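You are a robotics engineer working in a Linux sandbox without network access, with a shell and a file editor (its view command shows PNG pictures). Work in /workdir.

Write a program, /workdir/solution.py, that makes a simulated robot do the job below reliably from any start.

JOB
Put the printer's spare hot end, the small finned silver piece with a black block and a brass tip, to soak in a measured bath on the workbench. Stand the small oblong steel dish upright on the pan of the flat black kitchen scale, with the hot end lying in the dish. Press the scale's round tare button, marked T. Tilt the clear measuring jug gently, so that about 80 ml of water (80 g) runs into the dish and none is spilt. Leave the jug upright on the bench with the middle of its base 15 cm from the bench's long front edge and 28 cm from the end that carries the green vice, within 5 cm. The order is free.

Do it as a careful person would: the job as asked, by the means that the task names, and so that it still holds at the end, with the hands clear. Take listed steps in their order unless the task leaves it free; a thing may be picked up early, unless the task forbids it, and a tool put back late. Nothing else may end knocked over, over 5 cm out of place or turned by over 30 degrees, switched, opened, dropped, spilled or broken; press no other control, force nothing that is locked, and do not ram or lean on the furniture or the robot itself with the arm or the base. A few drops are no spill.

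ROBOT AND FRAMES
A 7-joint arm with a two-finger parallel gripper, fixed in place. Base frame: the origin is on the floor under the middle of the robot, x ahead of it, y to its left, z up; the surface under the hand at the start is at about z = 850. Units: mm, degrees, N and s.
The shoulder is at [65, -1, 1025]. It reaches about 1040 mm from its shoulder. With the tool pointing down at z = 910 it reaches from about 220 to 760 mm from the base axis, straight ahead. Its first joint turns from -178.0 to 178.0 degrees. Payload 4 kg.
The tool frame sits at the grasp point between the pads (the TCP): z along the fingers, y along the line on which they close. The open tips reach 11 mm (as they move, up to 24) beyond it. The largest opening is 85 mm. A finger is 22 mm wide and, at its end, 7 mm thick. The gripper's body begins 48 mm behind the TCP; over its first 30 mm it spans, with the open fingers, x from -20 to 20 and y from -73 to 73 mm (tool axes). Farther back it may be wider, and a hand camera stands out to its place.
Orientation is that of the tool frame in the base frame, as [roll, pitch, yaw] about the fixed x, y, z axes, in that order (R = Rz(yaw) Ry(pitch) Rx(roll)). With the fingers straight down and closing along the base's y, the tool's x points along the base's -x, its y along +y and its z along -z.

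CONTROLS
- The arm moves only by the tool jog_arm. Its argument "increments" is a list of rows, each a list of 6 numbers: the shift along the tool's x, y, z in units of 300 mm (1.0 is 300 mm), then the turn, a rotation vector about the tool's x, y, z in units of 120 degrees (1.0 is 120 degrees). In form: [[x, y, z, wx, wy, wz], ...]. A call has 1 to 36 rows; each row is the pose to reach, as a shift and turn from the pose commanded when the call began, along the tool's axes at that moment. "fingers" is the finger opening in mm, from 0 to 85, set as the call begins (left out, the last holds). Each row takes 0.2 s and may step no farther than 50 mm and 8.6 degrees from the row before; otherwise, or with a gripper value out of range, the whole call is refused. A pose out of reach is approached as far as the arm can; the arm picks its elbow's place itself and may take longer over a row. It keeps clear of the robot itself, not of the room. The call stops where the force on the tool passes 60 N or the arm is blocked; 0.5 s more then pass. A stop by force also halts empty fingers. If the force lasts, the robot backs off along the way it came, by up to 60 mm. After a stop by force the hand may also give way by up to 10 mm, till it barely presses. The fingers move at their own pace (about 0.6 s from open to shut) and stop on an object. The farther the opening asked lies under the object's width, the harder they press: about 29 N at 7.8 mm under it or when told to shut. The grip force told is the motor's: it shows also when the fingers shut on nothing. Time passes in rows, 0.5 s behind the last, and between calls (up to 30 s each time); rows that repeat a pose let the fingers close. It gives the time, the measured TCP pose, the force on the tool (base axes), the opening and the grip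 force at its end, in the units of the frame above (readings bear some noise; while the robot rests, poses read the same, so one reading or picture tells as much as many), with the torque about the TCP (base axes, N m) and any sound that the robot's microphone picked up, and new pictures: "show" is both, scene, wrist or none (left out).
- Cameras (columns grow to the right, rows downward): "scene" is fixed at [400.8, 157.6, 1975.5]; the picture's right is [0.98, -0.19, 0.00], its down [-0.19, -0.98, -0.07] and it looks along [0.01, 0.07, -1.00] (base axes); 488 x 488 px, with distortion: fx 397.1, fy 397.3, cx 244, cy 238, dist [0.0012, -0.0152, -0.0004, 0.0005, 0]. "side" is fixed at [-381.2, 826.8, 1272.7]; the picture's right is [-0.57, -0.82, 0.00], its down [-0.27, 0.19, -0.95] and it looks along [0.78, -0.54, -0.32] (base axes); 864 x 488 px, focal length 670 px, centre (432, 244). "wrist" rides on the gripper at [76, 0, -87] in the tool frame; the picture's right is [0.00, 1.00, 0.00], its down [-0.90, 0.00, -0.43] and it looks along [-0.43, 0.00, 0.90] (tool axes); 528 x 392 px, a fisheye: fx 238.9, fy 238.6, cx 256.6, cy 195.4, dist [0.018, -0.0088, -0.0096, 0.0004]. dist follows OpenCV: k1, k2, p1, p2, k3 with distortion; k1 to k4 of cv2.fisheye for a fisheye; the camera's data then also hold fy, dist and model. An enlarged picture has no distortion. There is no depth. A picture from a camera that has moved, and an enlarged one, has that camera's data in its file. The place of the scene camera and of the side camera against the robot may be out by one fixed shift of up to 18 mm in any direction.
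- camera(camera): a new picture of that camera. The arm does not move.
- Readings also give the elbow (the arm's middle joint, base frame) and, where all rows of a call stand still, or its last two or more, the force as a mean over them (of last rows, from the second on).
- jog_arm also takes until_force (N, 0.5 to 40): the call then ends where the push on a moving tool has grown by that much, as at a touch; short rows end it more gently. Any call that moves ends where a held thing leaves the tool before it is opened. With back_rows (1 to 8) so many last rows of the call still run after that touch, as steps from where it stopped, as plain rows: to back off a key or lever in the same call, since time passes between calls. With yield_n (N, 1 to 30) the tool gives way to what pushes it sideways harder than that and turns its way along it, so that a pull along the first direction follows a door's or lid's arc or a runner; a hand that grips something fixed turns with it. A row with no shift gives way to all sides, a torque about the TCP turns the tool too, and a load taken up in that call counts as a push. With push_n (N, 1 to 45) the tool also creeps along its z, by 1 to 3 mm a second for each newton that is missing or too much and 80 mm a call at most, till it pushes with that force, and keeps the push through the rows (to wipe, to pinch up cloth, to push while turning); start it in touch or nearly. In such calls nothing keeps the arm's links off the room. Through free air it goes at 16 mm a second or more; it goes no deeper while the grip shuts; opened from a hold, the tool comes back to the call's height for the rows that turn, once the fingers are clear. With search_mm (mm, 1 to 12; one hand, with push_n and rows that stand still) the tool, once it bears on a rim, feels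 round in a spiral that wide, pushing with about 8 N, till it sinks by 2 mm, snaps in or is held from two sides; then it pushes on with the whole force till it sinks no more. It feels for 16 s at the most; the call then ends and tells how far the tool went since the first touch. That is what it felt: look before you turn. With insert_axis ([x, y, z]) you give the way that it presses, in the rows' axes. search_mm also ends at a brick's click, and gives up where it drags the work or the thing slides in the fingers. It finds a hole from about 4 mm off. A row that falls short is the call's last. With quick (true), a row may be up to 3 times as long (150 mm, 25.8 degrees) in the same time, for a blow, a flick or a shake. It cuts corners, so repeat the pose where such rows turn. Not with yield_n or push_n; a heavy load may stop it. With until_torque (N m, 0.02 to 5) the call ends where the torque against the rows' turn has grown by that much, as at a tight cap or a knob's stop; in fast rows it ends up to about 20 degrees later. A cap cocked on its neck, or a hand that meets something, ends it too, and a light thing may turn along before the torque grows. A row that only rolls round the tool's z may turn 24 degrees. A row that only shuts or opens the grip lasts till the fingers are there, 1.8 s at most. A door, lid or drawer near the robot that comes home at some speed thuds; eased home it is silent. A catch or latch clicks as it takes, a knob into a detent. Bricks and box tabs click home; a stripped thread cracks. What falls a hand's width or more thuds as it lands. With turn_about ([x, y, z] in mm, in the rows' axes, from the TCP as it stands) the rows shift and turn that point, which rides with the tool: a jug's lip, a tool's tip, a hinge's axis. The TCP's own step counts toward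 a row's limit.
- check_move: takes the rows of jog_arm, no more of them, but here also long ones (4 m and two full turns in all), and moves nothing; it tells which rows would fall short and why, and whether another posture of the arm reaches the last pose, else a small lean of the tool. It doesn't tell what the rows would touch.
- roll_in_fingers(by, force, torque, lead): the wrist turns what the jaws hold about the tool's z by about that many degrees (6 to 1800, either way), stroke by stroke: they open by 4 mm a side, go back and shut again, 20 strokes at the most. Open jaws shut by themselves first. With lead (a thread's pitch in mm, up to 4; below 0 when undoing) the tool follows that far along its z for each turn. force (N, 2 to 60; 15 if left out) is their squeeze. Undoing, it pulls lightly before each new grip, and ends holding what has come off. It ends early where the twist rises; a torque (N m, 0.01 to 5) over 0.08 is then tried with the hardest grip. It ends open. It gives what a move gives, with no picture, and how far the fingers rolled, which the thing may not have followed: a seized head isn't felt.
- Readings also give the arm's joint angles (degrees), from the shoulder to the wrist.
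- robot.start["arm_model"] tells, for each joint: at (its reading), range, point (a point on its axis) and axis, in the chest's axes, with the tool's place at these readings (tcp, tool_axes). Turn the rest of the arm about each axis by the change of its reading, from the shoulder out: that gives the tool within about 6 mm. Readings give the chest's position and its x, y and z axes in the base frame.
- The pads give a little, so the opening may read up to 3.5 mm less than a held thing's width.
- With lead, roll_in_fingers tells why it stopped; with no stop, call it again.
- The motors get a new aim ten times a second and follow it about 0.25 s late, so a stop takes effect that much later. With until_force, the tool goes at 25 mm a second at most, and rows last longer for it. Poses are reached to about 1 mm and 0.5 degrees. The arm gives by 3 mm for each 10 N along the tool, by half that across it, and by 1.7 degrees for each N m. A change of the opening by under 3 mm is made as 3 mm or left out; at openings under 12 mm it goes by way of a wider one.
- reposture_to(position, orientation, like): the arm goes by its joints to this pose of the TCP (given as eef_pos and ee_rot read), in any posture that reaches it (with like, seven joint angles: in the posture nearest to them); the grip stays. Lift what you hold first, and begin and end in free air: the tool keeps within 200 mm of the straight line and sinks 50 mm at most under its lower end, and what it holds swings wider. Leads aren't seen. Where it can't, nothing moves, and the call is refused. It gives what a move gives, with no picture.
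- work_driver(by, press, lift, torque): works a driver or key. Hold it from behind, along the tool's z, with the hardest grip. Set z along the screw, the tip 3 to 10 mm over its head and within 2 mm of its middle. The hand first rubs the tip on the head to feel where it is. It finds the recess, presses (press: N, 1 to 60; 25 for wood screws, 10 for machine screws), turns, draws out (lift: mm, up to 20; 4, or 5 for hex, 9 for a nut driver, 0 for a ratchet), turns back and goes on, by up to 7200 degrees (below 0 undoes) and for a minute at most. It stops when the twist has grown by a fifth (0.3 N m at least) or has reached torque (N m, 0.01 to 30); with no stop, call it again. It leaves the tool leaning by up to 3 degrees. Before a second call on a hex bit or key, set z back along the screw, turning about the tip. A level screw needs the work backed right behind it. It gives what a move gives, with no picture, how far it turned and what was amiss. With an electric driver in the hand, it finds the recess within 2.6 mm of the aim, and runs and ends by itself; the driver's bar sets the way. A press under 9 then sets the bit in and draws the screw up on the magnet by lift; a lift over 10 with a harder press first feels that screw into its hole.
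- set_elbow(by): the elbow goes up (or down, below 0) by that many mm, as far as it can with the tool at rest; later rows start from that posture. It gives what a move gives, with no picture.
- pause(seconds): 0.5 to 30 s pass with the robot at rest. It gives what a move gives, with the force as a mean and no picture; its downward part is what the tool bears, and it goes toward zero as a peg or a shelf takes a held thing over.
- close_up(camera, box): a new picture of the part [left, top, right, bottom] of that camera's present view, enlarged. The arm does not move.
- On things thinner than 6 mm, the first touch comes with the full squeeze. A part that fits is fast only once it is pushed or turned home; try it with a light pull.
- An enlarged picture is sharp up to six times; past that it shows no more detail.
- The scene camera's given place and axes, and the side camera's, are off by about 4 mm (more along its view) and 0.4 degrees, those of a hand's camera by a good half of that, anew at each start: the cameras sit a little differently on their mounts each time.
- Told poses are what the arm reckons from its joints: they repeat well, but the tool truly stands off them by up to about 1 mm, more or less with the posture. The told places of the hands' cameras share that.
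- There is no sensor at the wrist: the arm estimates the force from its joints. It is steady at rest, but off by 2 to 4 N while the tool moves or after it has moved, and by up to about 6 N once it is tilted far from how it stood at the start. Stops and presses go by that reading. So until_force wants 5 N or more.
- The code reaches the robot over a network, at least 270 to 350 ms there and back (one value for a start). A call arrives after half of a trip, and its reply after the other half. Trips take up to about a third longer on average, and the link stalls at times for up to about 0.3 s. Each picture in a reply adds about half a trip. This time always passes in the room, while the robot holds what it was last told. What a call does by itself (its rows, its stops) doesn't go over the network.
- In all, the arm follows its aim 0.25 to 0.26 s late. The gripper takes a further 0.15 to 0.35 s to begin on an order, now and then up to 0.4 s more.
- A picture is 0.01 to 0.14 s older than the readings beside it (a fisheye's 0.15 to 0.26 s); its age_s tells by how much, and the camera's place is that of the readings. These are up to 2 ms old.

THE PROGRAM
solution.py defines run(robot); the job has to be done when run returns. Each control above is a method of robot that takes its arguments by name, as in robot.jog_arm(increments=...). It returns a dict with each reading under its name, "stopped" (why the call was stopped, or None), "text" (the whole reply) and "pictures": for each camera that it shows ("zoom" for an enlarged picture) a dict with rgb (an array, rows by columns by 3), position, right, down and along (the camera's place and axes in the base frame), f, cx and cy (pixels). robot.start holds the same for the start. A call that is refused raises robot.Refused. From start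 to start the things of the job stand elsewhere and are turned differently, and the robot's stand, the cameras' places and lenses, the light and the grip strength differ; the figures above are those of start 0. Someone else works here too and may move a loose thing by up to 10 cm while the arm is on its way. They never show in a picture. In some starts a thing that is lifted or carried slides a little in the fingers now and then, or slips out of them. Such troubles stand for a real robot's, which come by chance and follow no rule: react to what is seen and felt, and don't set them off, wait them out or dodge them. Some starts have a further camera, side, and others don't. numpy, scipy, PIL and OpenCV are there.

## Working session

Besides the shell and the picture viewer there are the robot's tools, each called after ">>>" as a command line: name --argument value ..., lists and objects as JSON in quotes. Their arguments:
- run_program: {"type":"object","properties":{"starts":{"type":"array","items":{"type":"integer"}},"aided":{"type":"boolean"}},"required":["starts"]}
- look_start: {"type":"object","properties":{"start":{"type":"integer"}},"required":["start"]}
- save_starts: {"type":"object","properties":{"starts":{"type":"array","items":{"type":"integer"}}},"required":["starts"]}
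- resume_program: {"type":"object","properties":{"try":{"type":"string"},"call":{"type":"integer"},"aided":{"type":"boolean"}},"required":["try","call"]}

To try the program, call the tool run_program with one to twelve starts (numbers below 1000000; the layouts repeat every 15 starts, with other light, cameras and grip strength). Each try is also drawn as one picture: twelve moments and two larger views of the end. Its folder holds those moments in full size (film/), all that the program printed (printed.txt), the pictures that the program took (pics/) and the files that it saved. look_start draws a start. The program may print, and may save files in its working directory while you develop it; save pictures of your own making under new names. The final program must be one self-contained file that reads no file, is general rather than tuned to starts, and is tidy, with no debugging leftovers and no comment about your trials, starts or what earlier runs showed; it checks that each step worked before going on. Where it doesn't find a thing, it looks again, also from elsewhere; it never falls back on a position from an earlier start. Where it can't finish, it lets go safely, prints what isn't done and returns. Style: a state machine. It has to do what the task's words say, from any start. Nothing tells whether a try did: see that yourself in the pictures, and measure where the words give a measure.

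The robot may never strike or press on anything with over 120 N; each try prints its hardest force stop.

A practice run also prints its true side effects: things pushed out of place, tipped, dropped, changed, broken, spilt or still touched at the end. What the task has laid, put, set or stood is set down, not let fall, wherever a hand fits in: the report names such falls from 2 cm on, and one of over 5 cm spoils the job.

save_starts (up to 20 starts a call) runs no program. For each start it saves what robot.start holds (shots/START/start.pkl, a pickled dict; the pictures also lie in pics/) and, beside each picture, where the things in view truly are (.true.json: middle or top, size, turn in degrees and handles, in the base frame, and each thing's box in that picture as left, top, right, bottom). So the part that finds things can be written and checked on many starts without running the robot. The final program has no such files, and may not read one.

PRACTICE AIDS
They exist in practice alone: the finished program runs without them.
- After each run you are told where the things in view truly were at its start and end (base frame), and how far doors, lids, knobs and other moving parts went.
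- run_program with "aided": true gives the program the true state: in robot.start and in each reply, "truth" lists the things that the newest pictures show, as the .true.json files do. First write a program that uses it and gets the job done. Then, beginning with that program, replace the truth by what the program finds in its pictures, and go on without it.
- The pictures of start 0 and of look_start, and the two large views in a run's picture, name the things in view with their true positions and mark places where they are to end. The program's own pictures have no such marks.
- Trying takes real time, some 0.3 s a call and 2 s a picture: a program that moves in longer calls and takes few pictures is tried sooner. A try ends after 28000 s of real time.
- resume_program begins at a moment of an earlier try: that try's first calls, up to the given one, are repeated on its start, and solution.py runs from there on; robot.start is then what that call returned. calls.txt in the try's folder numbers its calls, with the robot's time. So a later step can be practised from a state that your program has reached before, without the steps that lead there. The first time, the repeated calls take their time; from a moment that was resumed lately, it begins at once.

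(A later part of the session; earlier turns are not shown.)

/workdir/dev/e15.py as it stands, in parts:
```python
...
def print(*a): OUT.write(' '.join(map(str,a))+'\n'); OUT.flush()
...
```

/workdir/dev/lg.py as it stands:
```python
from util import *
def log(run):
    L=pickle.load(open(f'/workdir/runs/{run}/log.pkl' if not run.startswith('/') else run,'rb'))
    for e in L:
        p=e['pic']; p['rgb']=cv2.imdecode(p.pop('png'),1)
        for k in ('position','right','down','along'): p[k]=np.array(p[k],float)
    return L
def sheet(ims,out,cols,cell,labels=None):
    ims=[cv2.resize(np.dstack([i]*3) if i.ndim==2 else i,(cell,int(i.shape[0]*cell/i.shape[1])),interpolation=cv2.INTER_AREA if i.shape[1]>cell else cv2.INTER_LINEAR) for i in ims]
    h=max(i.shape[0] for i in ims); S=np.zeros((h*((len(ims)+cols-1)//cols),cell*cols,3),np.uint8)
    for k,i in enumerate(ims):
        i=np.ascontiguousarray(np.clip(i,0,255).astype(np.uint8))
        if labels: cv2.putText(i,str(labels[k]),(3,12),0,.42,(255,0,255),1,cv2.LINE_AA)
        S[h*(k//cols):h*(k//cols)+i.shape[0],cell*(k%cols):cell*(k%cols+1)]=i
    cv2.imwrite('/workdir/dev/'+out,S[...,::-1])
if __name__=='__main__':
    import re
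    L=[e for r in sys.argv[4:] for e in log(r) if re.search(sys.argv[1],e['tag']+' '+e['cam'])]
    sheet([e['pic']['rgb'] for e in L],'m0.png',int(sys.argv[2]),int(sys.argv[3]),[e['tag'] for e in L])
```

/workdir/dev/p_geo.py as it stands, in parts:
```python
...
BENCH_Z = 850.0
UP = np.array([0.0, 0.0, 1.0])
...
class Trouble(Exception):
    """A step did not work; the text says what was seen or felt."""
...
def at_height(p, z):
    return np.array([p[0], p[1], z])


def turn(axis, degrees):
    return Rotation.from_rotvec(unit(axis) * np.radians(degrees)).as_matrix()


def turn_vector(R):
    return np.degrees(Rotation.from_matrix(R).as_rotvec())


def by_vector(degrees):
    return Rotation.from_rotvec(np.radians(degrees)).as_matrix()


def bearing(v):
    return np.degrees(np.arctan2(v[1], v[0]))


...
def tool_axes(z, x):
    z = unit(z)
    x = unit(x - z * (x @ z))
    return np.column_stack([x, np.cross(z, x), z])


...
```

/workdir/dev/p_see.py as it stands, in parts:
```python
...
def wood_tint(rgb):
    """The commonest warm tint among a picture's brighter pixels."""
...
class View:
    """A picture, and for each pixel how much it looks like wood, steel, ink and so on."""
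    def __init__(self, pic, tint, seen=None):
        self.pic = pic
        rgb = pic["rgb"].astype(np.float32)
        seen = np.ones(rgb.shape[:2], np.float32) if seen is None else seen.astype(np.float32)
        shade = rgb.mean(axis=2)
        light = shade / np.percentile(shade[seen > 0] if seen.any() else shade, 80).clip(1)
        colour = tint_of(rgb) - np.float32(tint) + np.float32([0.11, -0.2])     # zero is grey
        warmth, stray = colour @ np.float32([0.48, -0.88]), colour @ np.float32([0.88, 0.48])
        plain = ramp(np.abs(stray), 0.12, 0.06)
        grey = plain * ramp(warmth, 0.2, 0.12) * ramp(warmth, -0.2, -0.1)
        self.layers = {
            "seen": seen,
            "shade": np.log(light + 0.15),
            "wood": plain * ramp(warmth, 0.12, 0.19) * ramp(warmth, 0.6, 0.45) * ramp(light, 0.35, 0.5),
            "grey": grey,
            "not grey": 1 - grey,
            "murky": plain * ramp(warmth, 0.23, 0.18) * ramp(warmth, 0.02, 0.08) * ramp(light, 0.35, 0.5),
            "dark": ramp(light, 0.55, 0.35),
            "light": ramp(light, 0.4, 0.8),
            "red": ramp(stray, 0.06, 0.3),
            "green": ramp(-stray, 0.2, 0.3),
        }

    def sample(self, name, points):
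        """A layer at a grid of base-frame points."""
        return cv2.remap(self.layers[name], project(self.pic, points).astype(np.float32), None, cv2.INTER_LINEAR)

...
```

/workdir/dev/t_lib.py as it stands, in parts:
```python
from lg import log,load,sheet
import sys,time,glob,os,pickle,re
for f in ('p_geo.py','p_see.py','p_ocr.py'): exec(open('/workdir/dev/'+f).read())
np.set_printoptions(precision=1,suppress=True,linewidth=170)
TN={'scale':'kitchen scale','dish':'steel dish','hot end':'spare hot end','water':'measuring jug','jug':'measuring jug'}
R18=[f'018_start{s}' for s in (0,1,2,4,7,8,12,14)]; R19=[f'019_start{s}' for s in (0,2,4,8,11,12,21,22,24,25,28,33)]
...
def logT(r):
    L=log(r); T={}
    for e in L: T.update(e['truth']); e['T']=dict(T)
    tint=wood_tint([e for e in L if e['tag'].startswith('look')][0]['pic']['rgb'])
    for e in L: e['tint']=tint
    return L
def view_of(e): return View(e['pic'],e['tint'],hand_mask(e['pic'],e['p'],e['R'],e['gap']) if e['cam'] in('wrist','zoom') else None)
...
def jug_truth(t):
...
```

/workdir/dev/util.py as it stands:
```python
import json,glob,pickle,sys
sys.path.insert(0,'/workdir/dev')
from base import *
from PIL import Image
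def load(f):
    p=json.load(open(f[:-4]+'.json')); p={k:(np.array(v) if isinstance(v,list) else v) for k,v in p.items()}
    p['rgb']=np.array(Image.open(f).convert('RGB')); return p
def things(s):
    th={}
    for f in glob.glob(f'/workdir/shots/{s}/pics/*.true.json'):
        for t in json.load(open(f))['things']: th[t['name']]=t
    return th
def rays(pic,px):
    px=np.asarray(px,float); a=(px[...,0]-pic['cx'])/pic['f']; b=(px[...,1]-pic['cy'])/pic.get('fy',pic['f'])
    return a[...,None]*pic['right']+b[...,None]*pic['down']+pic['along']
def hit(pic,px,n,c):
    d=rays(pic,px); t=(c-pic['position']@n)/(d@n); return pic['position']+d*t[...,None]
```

View /workdir/dev/m0.png

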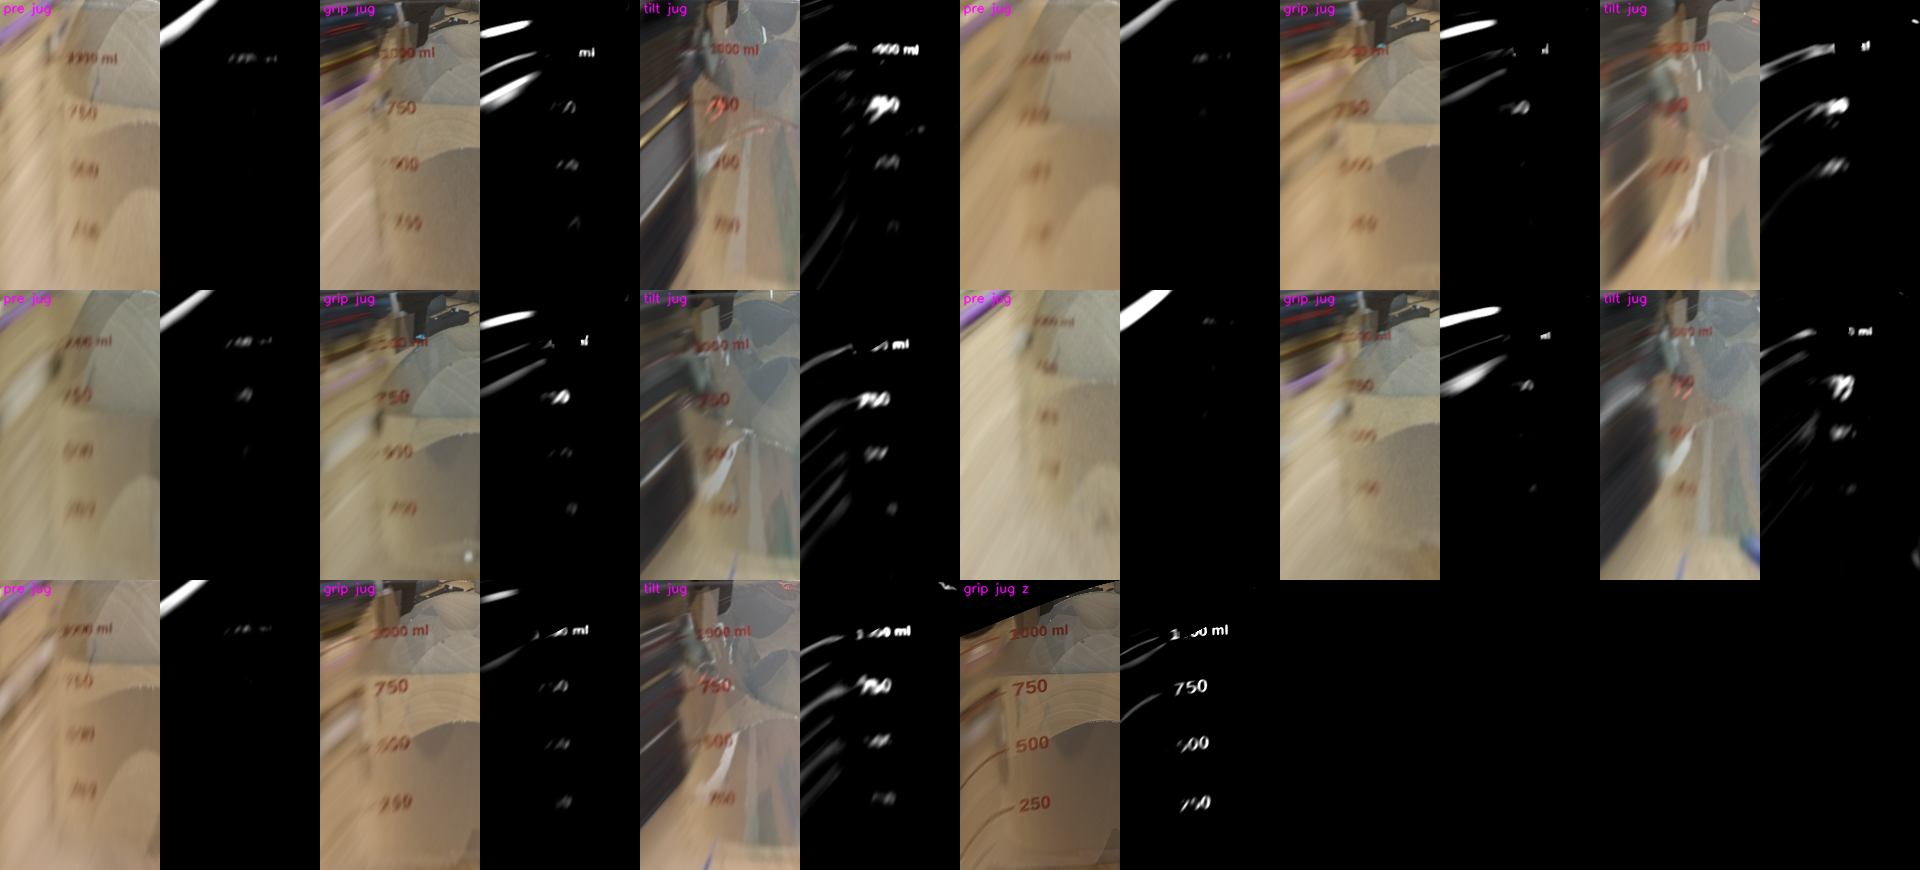

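```bash
cd /workdir/dev; sed -i 's/"red": ramp(stray, 0.06, 0.3)/"red": ramp(stray, -0.03, 0.3)/' p_see.py; cat > p_jug.py <<'E'


# ----------------------------------------------------------------- the jug
# Its frame: origin under the middle of the base, x towards the handle, z up.

LIP = np.array([-74.0, 0.0, 143.0])
RIM_GRIP = np.array([115.0, 32.0, 22.0])     # angle from the handle, lean along the wall, depth


def rim_grip(angle, lean, depth):
    """The tool's pose, in the jug's frame, with the wall between its pads."""
    out = turn(UP, -angle)[:, 0]
    along = np.cross(UP, out)
    axes = tool_axes(-UP - 0.08 * out, along) @ turn([0, 1, 0], -lean) @ by_vector([-1.9, 0.5, -2.6])
    return out * (56 - 0.06 * depth) + (145 - depth) * UP, axes


def wall_points(angles, heights):
    return np.array([turn(UP, a)[:, 0] * (51 + h / 19) + h * UP for a in angles for h in heights])


# Points on the four red figures of the graduation, and on the clear wall above and below each.
FIGURES = np.array([[wall_points(np.linspace(first, last, 7), height + np.array(rows)) for rows in ((-1.5, 1.5), (-6, 6))]
                    for height, first, last in ((119, -85, -67), (92, -91, -78), (63, -91, -78), (33.5, -91, -78))])


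def figure_scores(view, poses):
    """How clearly the graduation shows where each of these poses of the jug would put it."""
    origins, axes = (np.array(part) for part in zip(*poses))
    red = view.sample("red", origins[:, None] + FIGURES.reshape(-1, 3) @ axes.transpose(0, 2, 1))
    on, off = red.reshape(-1, *FIGURES.shape[:3]).mean(axis=3).transpose(2, 0, 1)
    return np.exp(np.log(np.maximum(on - off, 0) + 0.02).mean(axis=1))
E
sed -i "s/'p_ocr.py'): exec/'p_ocr.py','p_jug.py'): exec/" t_lib.py
cat > t5.py <<'E'
from t_lib import *
import itertools
print(turn_vector(rim_grip(*RIM_GRIP)[1]))
S=np.array(list(itertools.product(np.arange(-6,6.1,1),repeat=3)))
def held(p,R,grip,off): 
    h,G=rim_grip(*grip); return p+R@(off-G.T@h),R@G.T
for run in ['019_start0','019_start11','019_start22','019_start25','019_start28','019_start12','018_start1','018_start7']:
    L=logT(run); e=[e for e in L if e['tag']=='pre jug'][-1]; o,Q,_=jug_truth(e['T'][TN['jug']]); v=view_of(e)
    sc=figure_scores(v,[(o+s,Q) for s in S]); others=[figure_scores(v,[(o+s+25*turn(UP,a)[:,0],Q) for s in S]).max() for a in range(0,360,45)]
    print(run,'hover',round(sc.max(),3),S[sc.argmax()],np.round(others,3).tolist())
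    z=' z' if '018' in run else ''; grip=RIM_GRIP*[1,1,14/22] if z else RIM_GRIP
    e=[e for e in L if e['tag']=='grip jug'+z][-1]; sc=figure_scores(view_of(e),[held(e['p'],e['R'],grip,s) for s in S])-.0004*np.linalg.norm(S,axis=1); off=S[sc.argmax()]
    print('  grip',round(sc.max(),3),off)
    for e in [e for e in L if e['tag'] in('held jug'+z,'tilt jug'+z)][::2]:
        v=view_of(e); t0=time.time(); g=grip
        for span,step in (((12,16,10),(3,2,2)),((3,2,2),(1,.5,.5))):
            C=g+np.array(list(itertools.product(*[np.arange(-a,a+.01,b) for a,b in zip(span,step)])))
            sc=figure_scores(v,[held(e['p'],e['R'],c,off) for c in C]); g=C[sc.argmax()]
        o,Q,_=jug_truth(e['T'][TN['jug']]); o1,Q1=held(e['p'],e['R'],g,0*off); o0,Q0=held(e['p'],e['R'],grip,0*off)
        print('    %.3f'%sc.max(),g,'lip',Q.T@(o1+Q1@LIP-o-Q@LIP),'rot',turn_vector(Q.T@Q1),'| untracked',Q.T@(o0+Q0@LIP-o-Q@LIP),turn_vector(Q.T@Q0),'%.1fs'%(time.time()-t0))
E
python t5.py
```

```text
[-161.7   29.3   44. ]
019_start0 hover 0.112 [ 2. -2. -1.] [0.03400000184774399, 0.039000000804662704, 0.05900000035762787, 0.04399999976158142, 0.027000000700354576, 0.02800000086426735, 0.032999999821186066, 0.032999999821186066]
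  grip 0.259 [ 1. -2. -2.]
    0.320 [114.   32.5  20.5] lip [ 0.6  3.3 -3.2] rot [-0.4 -0.3 -1.8] | untracked [ 0.6  1.9 -1.1] [-0.1  0.1 -0.7] 0.2s
    0.279 [116.   32.   22.5] lip [ 0.4 -2.1 -0.1] rot [1.  0.  0.1] | untracked [ 0.4 -0.7 -0.6] [ 1.   0.  -0.9] 0.2s
    0.296 [118.   28.5  22. ] lip [ 1.1 -3.6  2.7] rot [0.7 0.9 0.9] | untracked [ 0.3  1.1 -1.4] [-0.8 -2.2 -2.4] 0.2s
    0.433 [118.   28.5  21.5] lip [ 1.7 -6.8  1.9] rot [3.1 0.9 0.8] | untracked [ 1.  -2.  -1.4] [ 1.5 -2.1 -2.5] 0.2s
    0.340 [117.  28.  21.] lip [  2.6 -10.8   1.5] rot [7.  1.5 0.4] | untracked [ 1.7 -7.  -1.7] [ 5.3 -2.  -2.1] 0.2s
    0.314 [118.  28.  22.] lip [ 1.8 -2.2  2.4] rot [-0.3  1.1  0.7] | untracked [ 0.9  2.5 -2.3] [-2.1 -2.4 -2.6] 0.2s
    0.308 [121.  22.  20.] lip [  2.4 -16.9   1.5] rot [10.2  0.8  1.2] | untracked [ 1.1 -5.8 -6.5] [ 5.5 -7.4 -6.3] 0.2s
    0.316 [122.   21.5  21. ] lip [ 2.  -4.7  4.8] rot [0.1 1.4 1.8] | untracked [ 0.6  6.2 -6.7] [-4.9 -7.9 -6. ] 0.2s
    0.283 [121.   22.   19.5] lip [ 3.  -3.6  4.2] rot [-0.1  1.1  0.8] | untracked [ 1.6  5.8 -5.2] [-4.8 -7.7 -5.9] 0.2s
019_start11 hover 0.091 [-1.  0. -1.] [0.028999999165534973, 0.03500000014901161, 0.04600000008940697, 0.04100000113248825, 0.02500000037252903, 0.023000000044703484, 0.03099999949336052, 0.02800000086426735]
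  grip 0.221 [-2.  0. -1.]
    0.211 [115.   32.5  22.5] lip [-0.7 -0.3 -3.1] rot [-0.1 -0.9 -0.3] | untracked [-0.6 -0.4 -3. ] [ 0.1 -0.5 -0.3] 0.2s
    0.221 [114.   33.   21.5] lip [-0.5  1.  -3.9] rot [-0.4 -1.6 -1.1] | untracked [-0.3 -0.6 -2.3] [-0.  -0.7 -0. ] 0.2s
    0.237 [115.   32.5  22. ] lip [-0.5 -1.9 -1.8] rot [ 0.5 -0.5  0. ] | untracked [-0.4 -2.  -1.2] [ 0.7 -0.1  0.1] 0.2s
    0.388 [114.  33.  22.] lip [-0.5  0.1 -2.4] rot [ 0.7 -0.8 -1.3] | untracked [-0.3 -1.5 -1.2] [ 1.2  0.1 -0.2] 0.2s
    0.308 [115.   32.5  22. ] lip [-0.9  1.  -1.7] rot [-1.3 -0.4 -0.2] | untracked [-0.7  0.9 -1.1] [-1.1  0.  -0.1] 0.2s
    0.291 [112.  33.  21.] lip [ 0.6  5.9 -3.2] rot [-1.9 -1.2 -3.3] | untracked [ 0.6  1.8 -0.8] [-1.5 -0.2 -0.3] 0.2s
    0.289 [115.   32.5  22. ] lip [-0.7  1.2 -3.1] rot [-2.  -1.  -0.3] | untracked [-0.6  1.1 -2.5] [-1.8 -0.5 -0.3] 0.2s
    0.302 [115.  32.  22.] lip [-0.8  0.6 -2.3] rot [-1.5 -0.4 -0.2] | untracked [-0.8  0.6 -2.3] [-1.5 -0.4 -0.2] 0.2s
    0.223 [116.  28.  23.] lip [ 0.8 -2.7  0.4] rot [0.6 0.2 0.2] | untracked [ 0.  -0.5 -5.2] [-1.1 -3.4 -1.1] 0.2s
019_start22 hover 0.129 [-1.  3. -3.] [0.02800000086426735, 0.032999999821186066, 0.06300000101327896, 0.04800000041723251, 0.024000000208616257, 0.024000000208616257, 0.032999999821186066, 0.027000000700354576]
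  grip 0.259 [-2.  0. -1.]
    0.248 [116.   31.5  23. ] lip [ 0.5 -2.5  0.3] rot [-0.1  0.7  1.3] | untracked [ 0.4 -1.  -1.2] [-0.3  0.2  0.3] 0.2s
    0.288 [114.  32.  22.] lip [ 0.1 -0.6 -0.7] rot [ 1.4  0.1 -0.8] | untracked [ 0.1 -1.9 -0.7] [1.4 0.1 0.2] 0.2s
    0.246 [120.   25.   21.5] lip [ 2.8 -6.3  4.6] rot [1.9 1.8 1.4] | untracked [ 1.5  1.8 -2.9] [-1.3 -4.3 -4.2] 0.2s
    0.420 [120.   25.   22.5] lip [ 2.4 -4.6  5.6] rot [1.2 2.  0.9] | untracked [ 1.1  3.5 -2.9] [-2.1 -4.2 -4.6] 0.2s
    0.286 [120.  25.  23.] lip [ 3.2 -3.1  6.5] rot [-0.3  2.4  0.8] | untracked [ 1.8  4.8 -2.8] [-3.6 -3.9 -4.6] 0.2s
    0.286 [120.   25.   22.5] lip [ 3.1 -2.8  6.2] rot [-0.4  2.1  0.8] | untracked [ 1.8  5.  -2.6] [-3.6 -4.1 -4.7] 0.2s
    0.303 [119.   25.5  21.5] lip [ 3.5 -2.6  5.9] rot [ 0.9  2.1 -0.2] | untracked [ 2.3  4.  -1.2] [-2.1 -3.6 -4.7] 0.2s
    0.297 [120.   25.   21.5] lip [ 2.7 -6.2  5.1] rot [2.1 2.1 1.1] | untracked [ 1.4  1.9 -2.3] [-1.1 -4.  -4.5] 0.2s
    0.261 [120.   23.5  17.5] lip [ 3.7 -4.8  6.5] rot [0.6 2.  1. ] | untracked [2.2 3.1 1. ] [-3.4 -5.6 -4.7] 0.2s
019_start25 hover 0.088 [1. 6. 2.] [0.035999998450279236, 0.03099999949336052, 0.07500000298023224, 0.03999999910593033, 0.027000000700354576, 0.026000000536441803, 0.029999999329447746, 0.03200000151991844]
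  grip 0.215 [-6. -4.  5.]
    0.216 [113.   33.   21.5] lip [-2.1  0.8 -4. ] rot [-0.2 -1.6 -1.5] | untracked [-1.9 -2.  -2.3] [ 0.2 -0.7  0.5] 0.2s
    0.235 [113.  33.  22.] lip [-1.2  1.8 -2.3] rot [-0.6 -1.3 -1.7] | untracked [-1.  -1.  -1.1] [-0.2 -0.3  0.4] 0.2s
    0.236 [115.   27.5  22.5] lip [ 0.6 -3.6  0.6] rot [ 3.7  0.2 -2.6] | untracked [-0.3 -2.2 -5.2] [ 1.7 -3.8 -3.1] 0.2s
    0.360 [116.   27.5  22. ] lip [ 1.5 -5.3  1.2] rot [ 3.9  0.4 -1.5] | untracked [ 0.6 -2.7 -3.9] [ 1.9 -3.5 -3. ] 0.2s
    0.273 [118.  26.  22.] lip [ 2.5 -1.2  3. ] rot [-0.6  0.8 -1.2] | untracked [ 1.6  3.9 -4.1] [-3.4 -4.5 -4.6] 0.2s
    0.305 [118.   25.5  23. ] lip [ 2.4 -0.7  3.8] rot [-0.3  1.  -1.3] | untracked [ 1.3  4.5 -4.9] [-3.3 -4.8 -4.8] 0.2s
    0.278 [119.   25.   22.5] lip [ 1.3 -2.6  3.8] rot [-0.5  1.1 -0.1] | untracked [ 0.1  3.9 -5. ] [-3.7 -5.2 -4.6] 0.2s
    0.295 [119.   25.   22.5] lip [ 1.6 -3.4  4.3] rot [-0.2  1.1  0.1] | untracked [ 0.4  3.1 -4.5] [-3.4 -5.2 -4.4] 0.2s
    0.261 [118.   25.5  23. ] lip [ 1.8 -0.9  3.5] rot [-0.4  0.5 -1.1] | untracked [ 0.8  4.3 -5.2] [-3.4 -5.3 -4.6] 0.2s
019_start28 hover 0.127 [ 2.  6. -4.] [0.03099999949336052, 0.035999998450279236, 0.08500000089406967, 0.03799999877810478, 0.027000000700354576, 0.027000000700354576, 0.03099999949336052, 0.035999998450279236]
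  grip 0.286 [-5. -3.  6.]
    0.283 [115.   32.5  23. ] lip [-0.1  1.7 -1.8] rot [-0.1 -0.8 -1.1] | untracked [ 0.1  1.7 -2.2] [ 0.1 -0.3 -1.1] 0.2s
    0.288 [116.   32.5  22. ] lip [-0.3  0.2 -1.5] rot [-0.7 -0.7  0. ] | untracked [-0.2  1.4 -0.9] [-0.5 -0.3 -0.9] 0.2s
    0.302 [115.   32.   22.5] lip [-1.2  0.9 -0.9] rot [-0.6 -0.3 -1. ] | untracked [-1.1  0.9 -1.4] [-0.6 -0.3 -1. ] 0.2s
    0.439 [115.   32.5  22. ] lip [ 0.2  1.  -0.4] rot [-0.8 -0.5 -1.2] | untracked [0.3 0.9 0.2] [-0.5 -0.  -1.1] 0.2s
    0.368 [116.  32.  22.] lip [-0.6  1.4 -1.8] rot [-1.4 -0.7 -0.5] | untracked [-0.6  2.7 -1.9] [-1.4 -0.7 -1.5] 0.2s
    0.380 [116.  32.  22.] lip [ 0.1  1.4 -0.5] rot [-0.9 -0.3 -0.9] | untracked [ 0.1  2.7 -0.5] [-0.9 -0.3 -1.9] 0.2s
    0.347 [117.   31.5  22. ] lip [0.3 0.1 0.1] rot [-0.1 -0.1 -0.1] | untracked [ 0.3  2.8 -0.5] [-0.3 -0.5 -2.2] 0.2s
    0.369 [117.  31.  23.] lip [-0.5 -0.5 -0.5] rot [-1.1 -0.3  0.1] | untracked [-0.6  2.3 -2.7] [-1.5 -1.2 -1.9] 0.2s
    0.328 [117.   30.5  23. ] lip [1.  0.8 0.3] rot [-0.2  0.2 -0.5] | untracked [ 0.7  3.8 -2.4] [-0.9 -1.2 -2.6] 0.2s
019_start12 hover 0.112 [-4.  4. -3.] [0.02800000086426735, 0.027000000700354576, 0.054999999701976776, 0.054999999701976776, 0.027000000700354576, 0.024000000208616257, 0.028999999165534973, 0.027000000700354576]
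  grip 0.238 [-3.  0.  1.]
    0.246 [112.  32.  22.] lip [ 0.2  1.9 -1.6] rot [ 0.9  0.2 -2.6] | untracked [ 0.1 -2.  -1.6] [0.9 0.2 0.4] 0.2s
    0.257 [113.   32.   22.5] lip [-1.7  1.6 -2.6] rot [-0.4 -0.6 -1.7] | untracked [-1.7 -1.  -3.1] [-0.4 -0.6  0.3] 0.2s
    0.277 [111.   32.5  21. ] lip [ 0.2  3.  -3. ] rot [ 1.  -0.2 -3.6] | untracked [ 0.2 -2.4 -1.5] [1.2 0.2 0.5] 0.2s
    0.484 [111.   32.5  20.5] lip [-0.7  4.3 -4.9] rot [-0.2 -1.2 -3.8] | untracked [-0.8 -1.  -2.8] [-0.1 -0.7  0.2] 0.2s
    0.312 [111.   32.5  21.5] lip [-1.1  4.  -3.2] rot [ 0.7 -0.4 -3.8] | untracked [-1.1 -1.3 -2.2] [0.9 0.  0.2] 0.2s
    0.329 [113.  32.  23.] lip [ 0.3 -1.  -1.7] rot [ 1.8 -0.1 -1.7] | untracked [ 0.3 -3.5 -2.8] [ 1.8 -0.1  0.3] 0.2s
    0.331 [113.   32.   22.5] lip [-1.3  0.7 -2.8] rot [ 1.4 -0.6 -2.1] | untracked [-1.3 -1.8 -3.3] [ 1.4 -0.6 -0.1] 0.2s
    0.333 [113.   32.   22.5] lip [ 0.1  1.  -1.5] rot [ 0.2 -0.1 -1.9] | untracked [ 0.  -1.6 -2. ] [ 0.2 -0.1  0.1] 0.2s
    0.292 [112.   31.5  22.5] lip [ 0.3  3.2 -1.4] rot [-0.1 -0.  -3.1] | untracked [ 0.1 -0.6 -2.5] [-0.3 -0.5 -0.1] 0.2s
018_start1 hover 0.107 [-1.  4. -3.] [0.02500000037252903, 0.03200000151991844, 0.05900000035762787, 0.04399999976158142, 0.023000000044703484, 0.024000000208616257, 0.02800000086426735, 0.027000000700354576]
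  grip 0.479 [-3. -3. -1.]
    0.429 [106.   39.5   8. ] lip [  3.6  13.6 -12.8] rot [  0.2  -8.  -12.3] | untracked [1.1 0.4 1.8] [ 2.8 -1.3 -2.5] 0.2s
    0.550 [112.  32.  12.] lip [ 5.1  8.3 -4.2] rot [ 0.7 -2.5 -9.2] | untracked [ 4.4  4.4 -2.3] [ 0.6 -2.5 -6.2] 0.2s
018_start7 hover 0.206 [-1.  5. -4.] [0.026000000536441803, 0.035999998450279236, 0.09000000357627869, 0.057999998331069946, 0.02800000086426735, 0.027000000700354576, 0.032999999821186066, 0.03400000184774399]
  grip 0.604 [-3. -4.  0.]
    0.583 [115.   32.5  13. ] lip [ 3.1 -0.9 -0.7] rot [ 1.8  0.4 -3.5] | untracked [ 3.2 -1.   0.9] [ 2.   0.9 -3.4] 0.2s
    0.509 [117.   28.5   7. ] lip [ 2.5  0.9 -0.9] rot [-1.3  0.3 -2. ] | untracked [2.2 3.7 1.9] [-2.9 -2.8 -4.3] 0.2s
```

```bash
cd /workdir/dev; cat > p_bench.py <<'E'


# --------------------------------------------------------------- the bench

CELL, CELLS = 5, 240


def bench_map(views):
    """Wood and green paint on the bench's plane, as the views that show each cell have it on average."""
    maps = [view.maps(BENCH_Z * UP, CELLS, CELL, {"wood", "green"}) for view in views]
    seen = sum(1 - m["hidden"] for m in maps)
    return {"seen": seen > 0.6, **{name: sum(m[name] for m in maps) / (seen + 0.05) > 0.5 for name in ("wood", "green")}}


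def largest_patch(mask):
    """The cells of a map's largest patch, as base-frame points."""
    labels, count = ndimage.label(ndimage.binary_opening(mask, iterations=2))
    if not count:
        raise Trouble("I do not see the bench with its vice")
    cells = np.argwhere(labels == np.bincount(labels[labels > 0]).argmax())
    return np.column_stack([(cells - CELLS) * CELL, np.full(len(cells), BENCH_Z)])


def front_edge(wood):
    """The straight edge of the wood that faces the robot: the direction into the bench, and the distance."""
    best = (0, None, 0)
    for angle in np.arange(0, 360, 0.5):
        inward = turn(UP, angle)[:, 0]
        depth = wood @ inward
        edge = np.percentile(depth, 0.3)
        if edge > 0:
            best = max(best, (np.sum(depth < edge + 15), inward, edge - CELL / 2), key=lambda b: b[0])
    if best[0] < 250:
        raise Trouble("I do not see the bench's front edge")
    return best[1:]


def bench_corner(views):
    """The corner of the front edge at the vice: its place, and axes along the front edge and into the bench."""
    maps = bench_map(views)
    wood, vice = largest_patch(maps["wood"]), largest_patch(maps["green"]).mean(axis=0)
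    inward, edge = front_edge(wood)
    along = np.cross(inward, UP)
    along *= np.sign((vice - wood.mean(axis=0)) @ along)
    end = np.percentile(wood[wood @ inward < edge + 150] @ along, 99.6) + CELL
    corner = at_height(edge * inward + end * along, BENCH_Z)
    beyond = np.round((corner + 30 * along + np.outer([30, 70, 110], inward))[:, :2] / CELL).astype(int) + CELLS
    if not maps["seen"][tuple(beyond.clip(0, 2 * CELLS).T)].all() or abs((vice - corner) @ along) > 300:
        raise Trouble("I do not see the bench's end at the vice")
    return corner, along, inward
E
sed -i "s/'p_jug.py'): exec/'p_jug.py','p_bench.py'): exec/" t_lib.py
cat > t6.py <<'E'
from t_lib import *
U=np.array([1,-1,0])/2**.5; V=np.array([1,1,0])/2**.5
ims=[]
for r in R18:
    L=logT(r); wb=L[-1]['T']['workbench']; wb=np.array(wb.get('top',wb.get('centre'))); t0=time.time()
    vs=[view_of(e) for e in L if re.fullmatch(r'look\d',e['tag'])]
    c,al,inw=bench_corner(vs); g=c-280*al+150*inw
    print(r,'%.1f'%bearing(inw),'%.1f'%bearing(al),'corner %.0f %.0f'%((c-wb)@U,(c-wb)@V),'goal %.0f %.0f'%((g-wb)@U,(g-wb)@V),'%.1fs'%(time.time()-t0))
    m=bench_map(vs); ims.append(np.dstack([m['wood']*255,m['green']*255,m['seen']*90]))
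for s in range(20):
    pic=load(f'/workdir/shots/{s}/pics/000_scene.png'); v=View(pic,wood_tint(pic['rgb'])); m=bench_map([v]); inw,e=front_edge(largest_patch(m['wood'])); wb=things(s)['workbench']; wb=np.array(wb.get('top',wb.get('centre')))
    print(s,bearing(inw).round(1),round(e-wb@V),end=' | ')
    if s<4: ims.append(np.dstack([m['wood']*255,m['green']*255,m['seen']*90]))
sheet(ims,'m0.png',6,320)
E
sed -i 's/from lg import log,load,sheet/from lg import log,load,sheet,things/' t_lib.py; python t6.py
```

```text
Traceback (most recent call last):
  File "/workdir/dev/t6.py", line 7, in <module>
    c,al,inw=bench_corner(vs); g=c-280*al+150*inw
             ~~~~~~~~~~~~^^^^
  File "<string>", line 42, in bench_corner
  File "<string>", line 34, in front_edge
t_lib.Trouble: I do not see the bench's front edge
```

View /workdir/dev/m0.png

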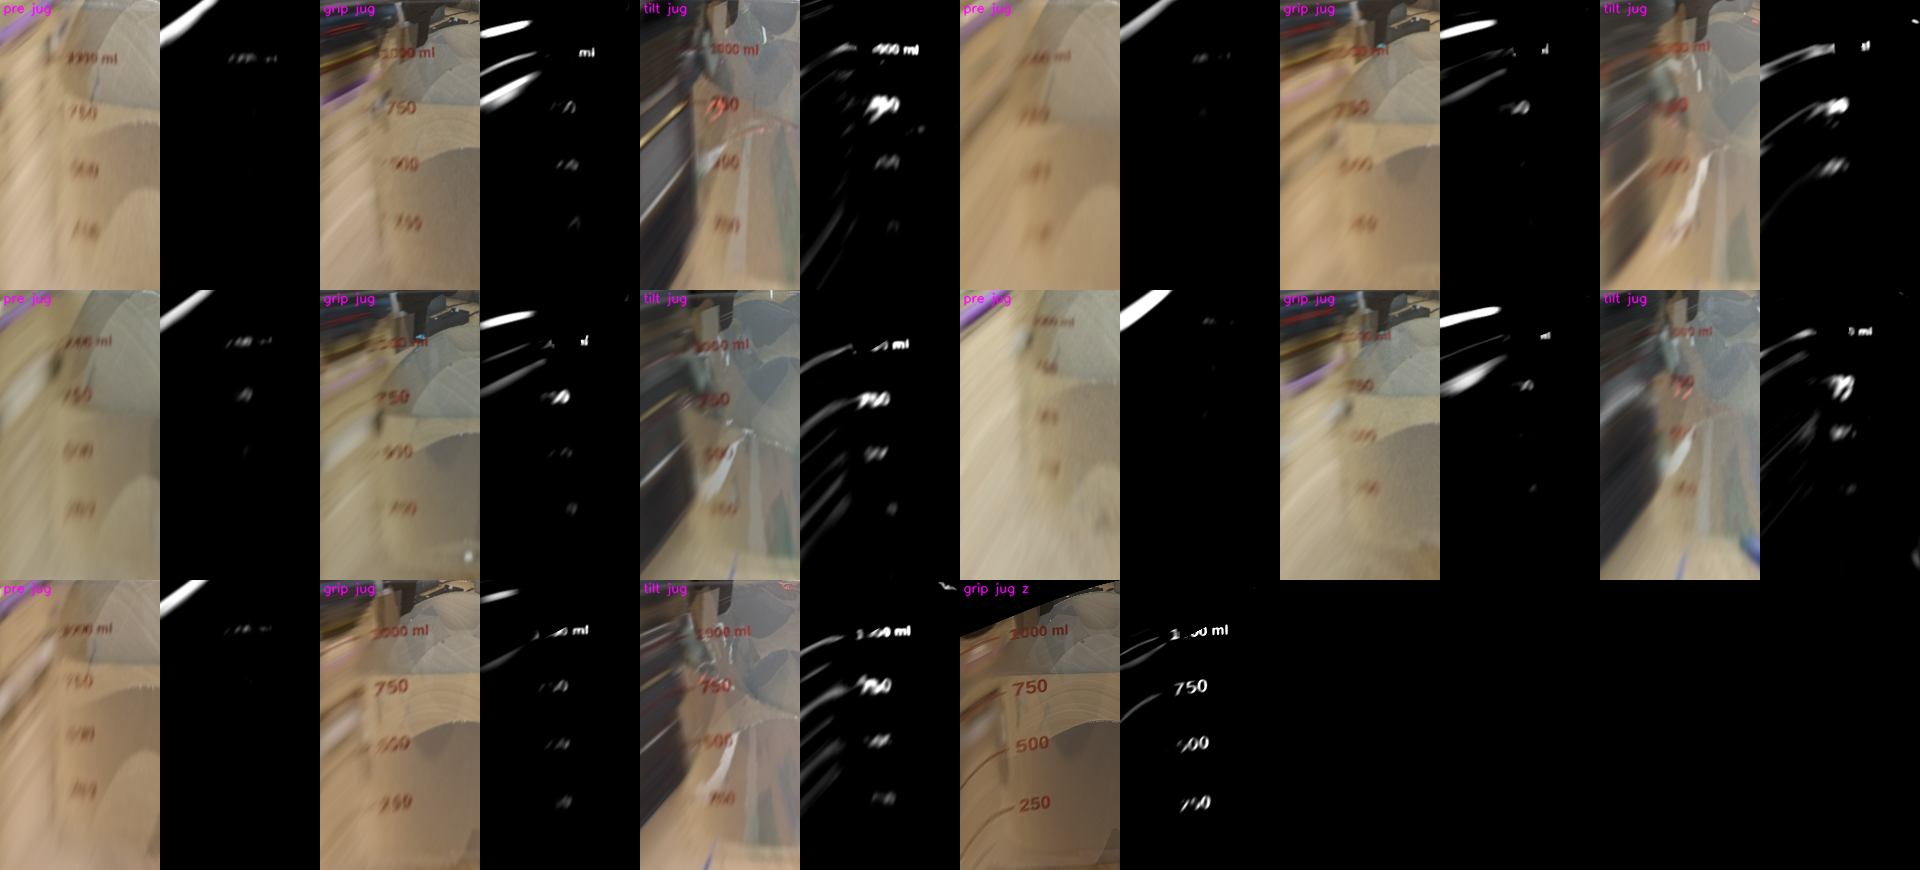

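```bash
cd /workdir/dev; cat > t7.py <<'E'
from t_lib import *
ims=[]
for r in R18:
    L=logT(r); vs=[view_of(e) for e in L if re.fullmatch(r'look\d',e['tag'])]
    m=bench_map(vs); ims.append(np.dstack([m['wood']*255,m['green']*255,m['seen']*90]))
for s in range(10):
    pic=load(f'/workdir/shots/{s}/pics/000_scene.png'); v=View(pic,wood_tint(pic['rgb'])); m=bench_map([v]); ims.append(np.dstack([m['wood']*255,m['green']*255,m['seen']*90]))
sheet(ims,'m0.png',6,320)
E
python t7.py
```

```text
Traceback (most recent call last):
  File "/workdir/dev/t7.py", line 8, in <module>
    sheet(ims,'m0.png',6,320)
    ~~~~~^^^^^^^^^^^^^^^^^^^^
  File "/workdir/dev/lg.py", line 9, in sheet
    ims=[cv2.resize(np.dstack([i]*3) if i.ndim==2 else i,(cell,int(i.shape[0]*cell/i.shape[1])),interpolation=cv2.INTER_AREA if i.shape[1]>cell else cv2.INTER_LINEAR) for i in ims]
         ~~~~~~~~~~^^^^^^^^^^^^^^^^^^^^^^^^^^^^^^^^^^^^^^^^^^^^^^^^^^^^^^^^^^^^^^^^^^^^^^^^^^^^^^^^^^^^^^^^^^^^^^^^^^^^^^^^^^^^^^^^^^^^^^^^^^^^^^^^^^^^^^^^^^^^^^^^^^^
cv2.error: OpenCV(4.12.0) /io/opencv/modules/imgproc/src/resize.cpp:4045: error: (-215:Assertion failed) func != 0 && cn <= 4 in function 'resize'
```

View /workdir/dev/m0.png

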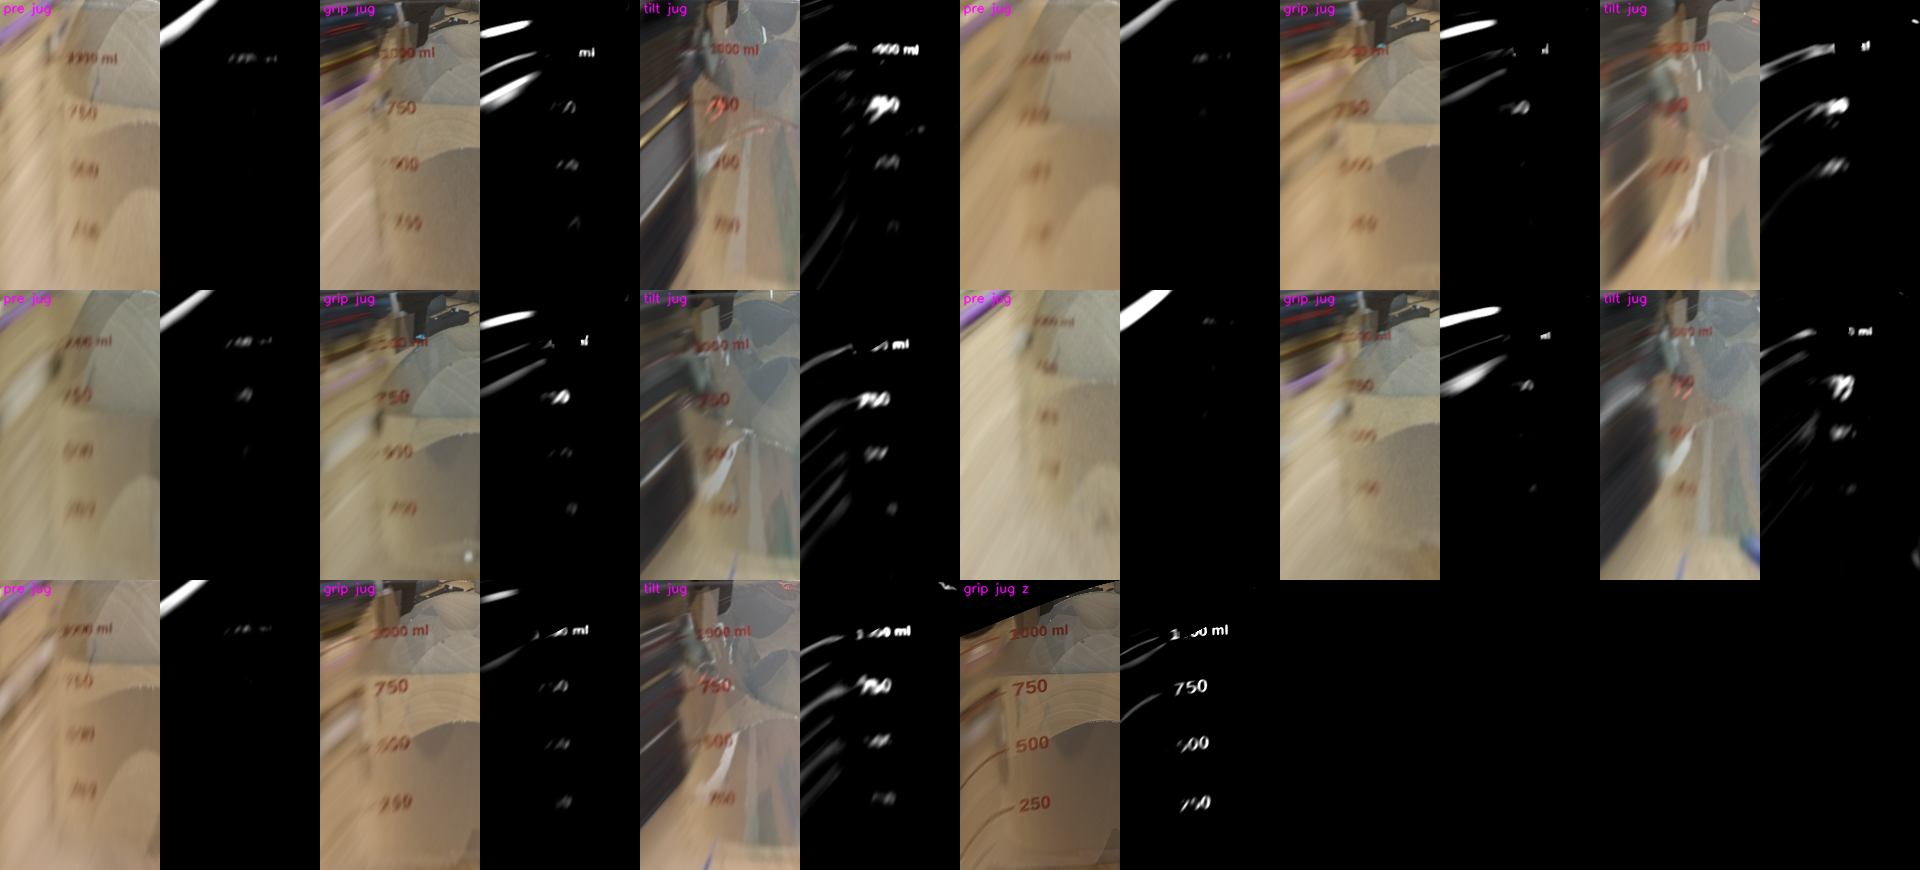

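```bash
cd /workdir/dev; sed -i 's/^def sheet(ims,out,cols,cell,labels=None):/&\n    ims=[np.float32(i) for i in ims]/' lg.py; rm m0.png; python t7.py; ls m0.png
```

```text
m0.png
```

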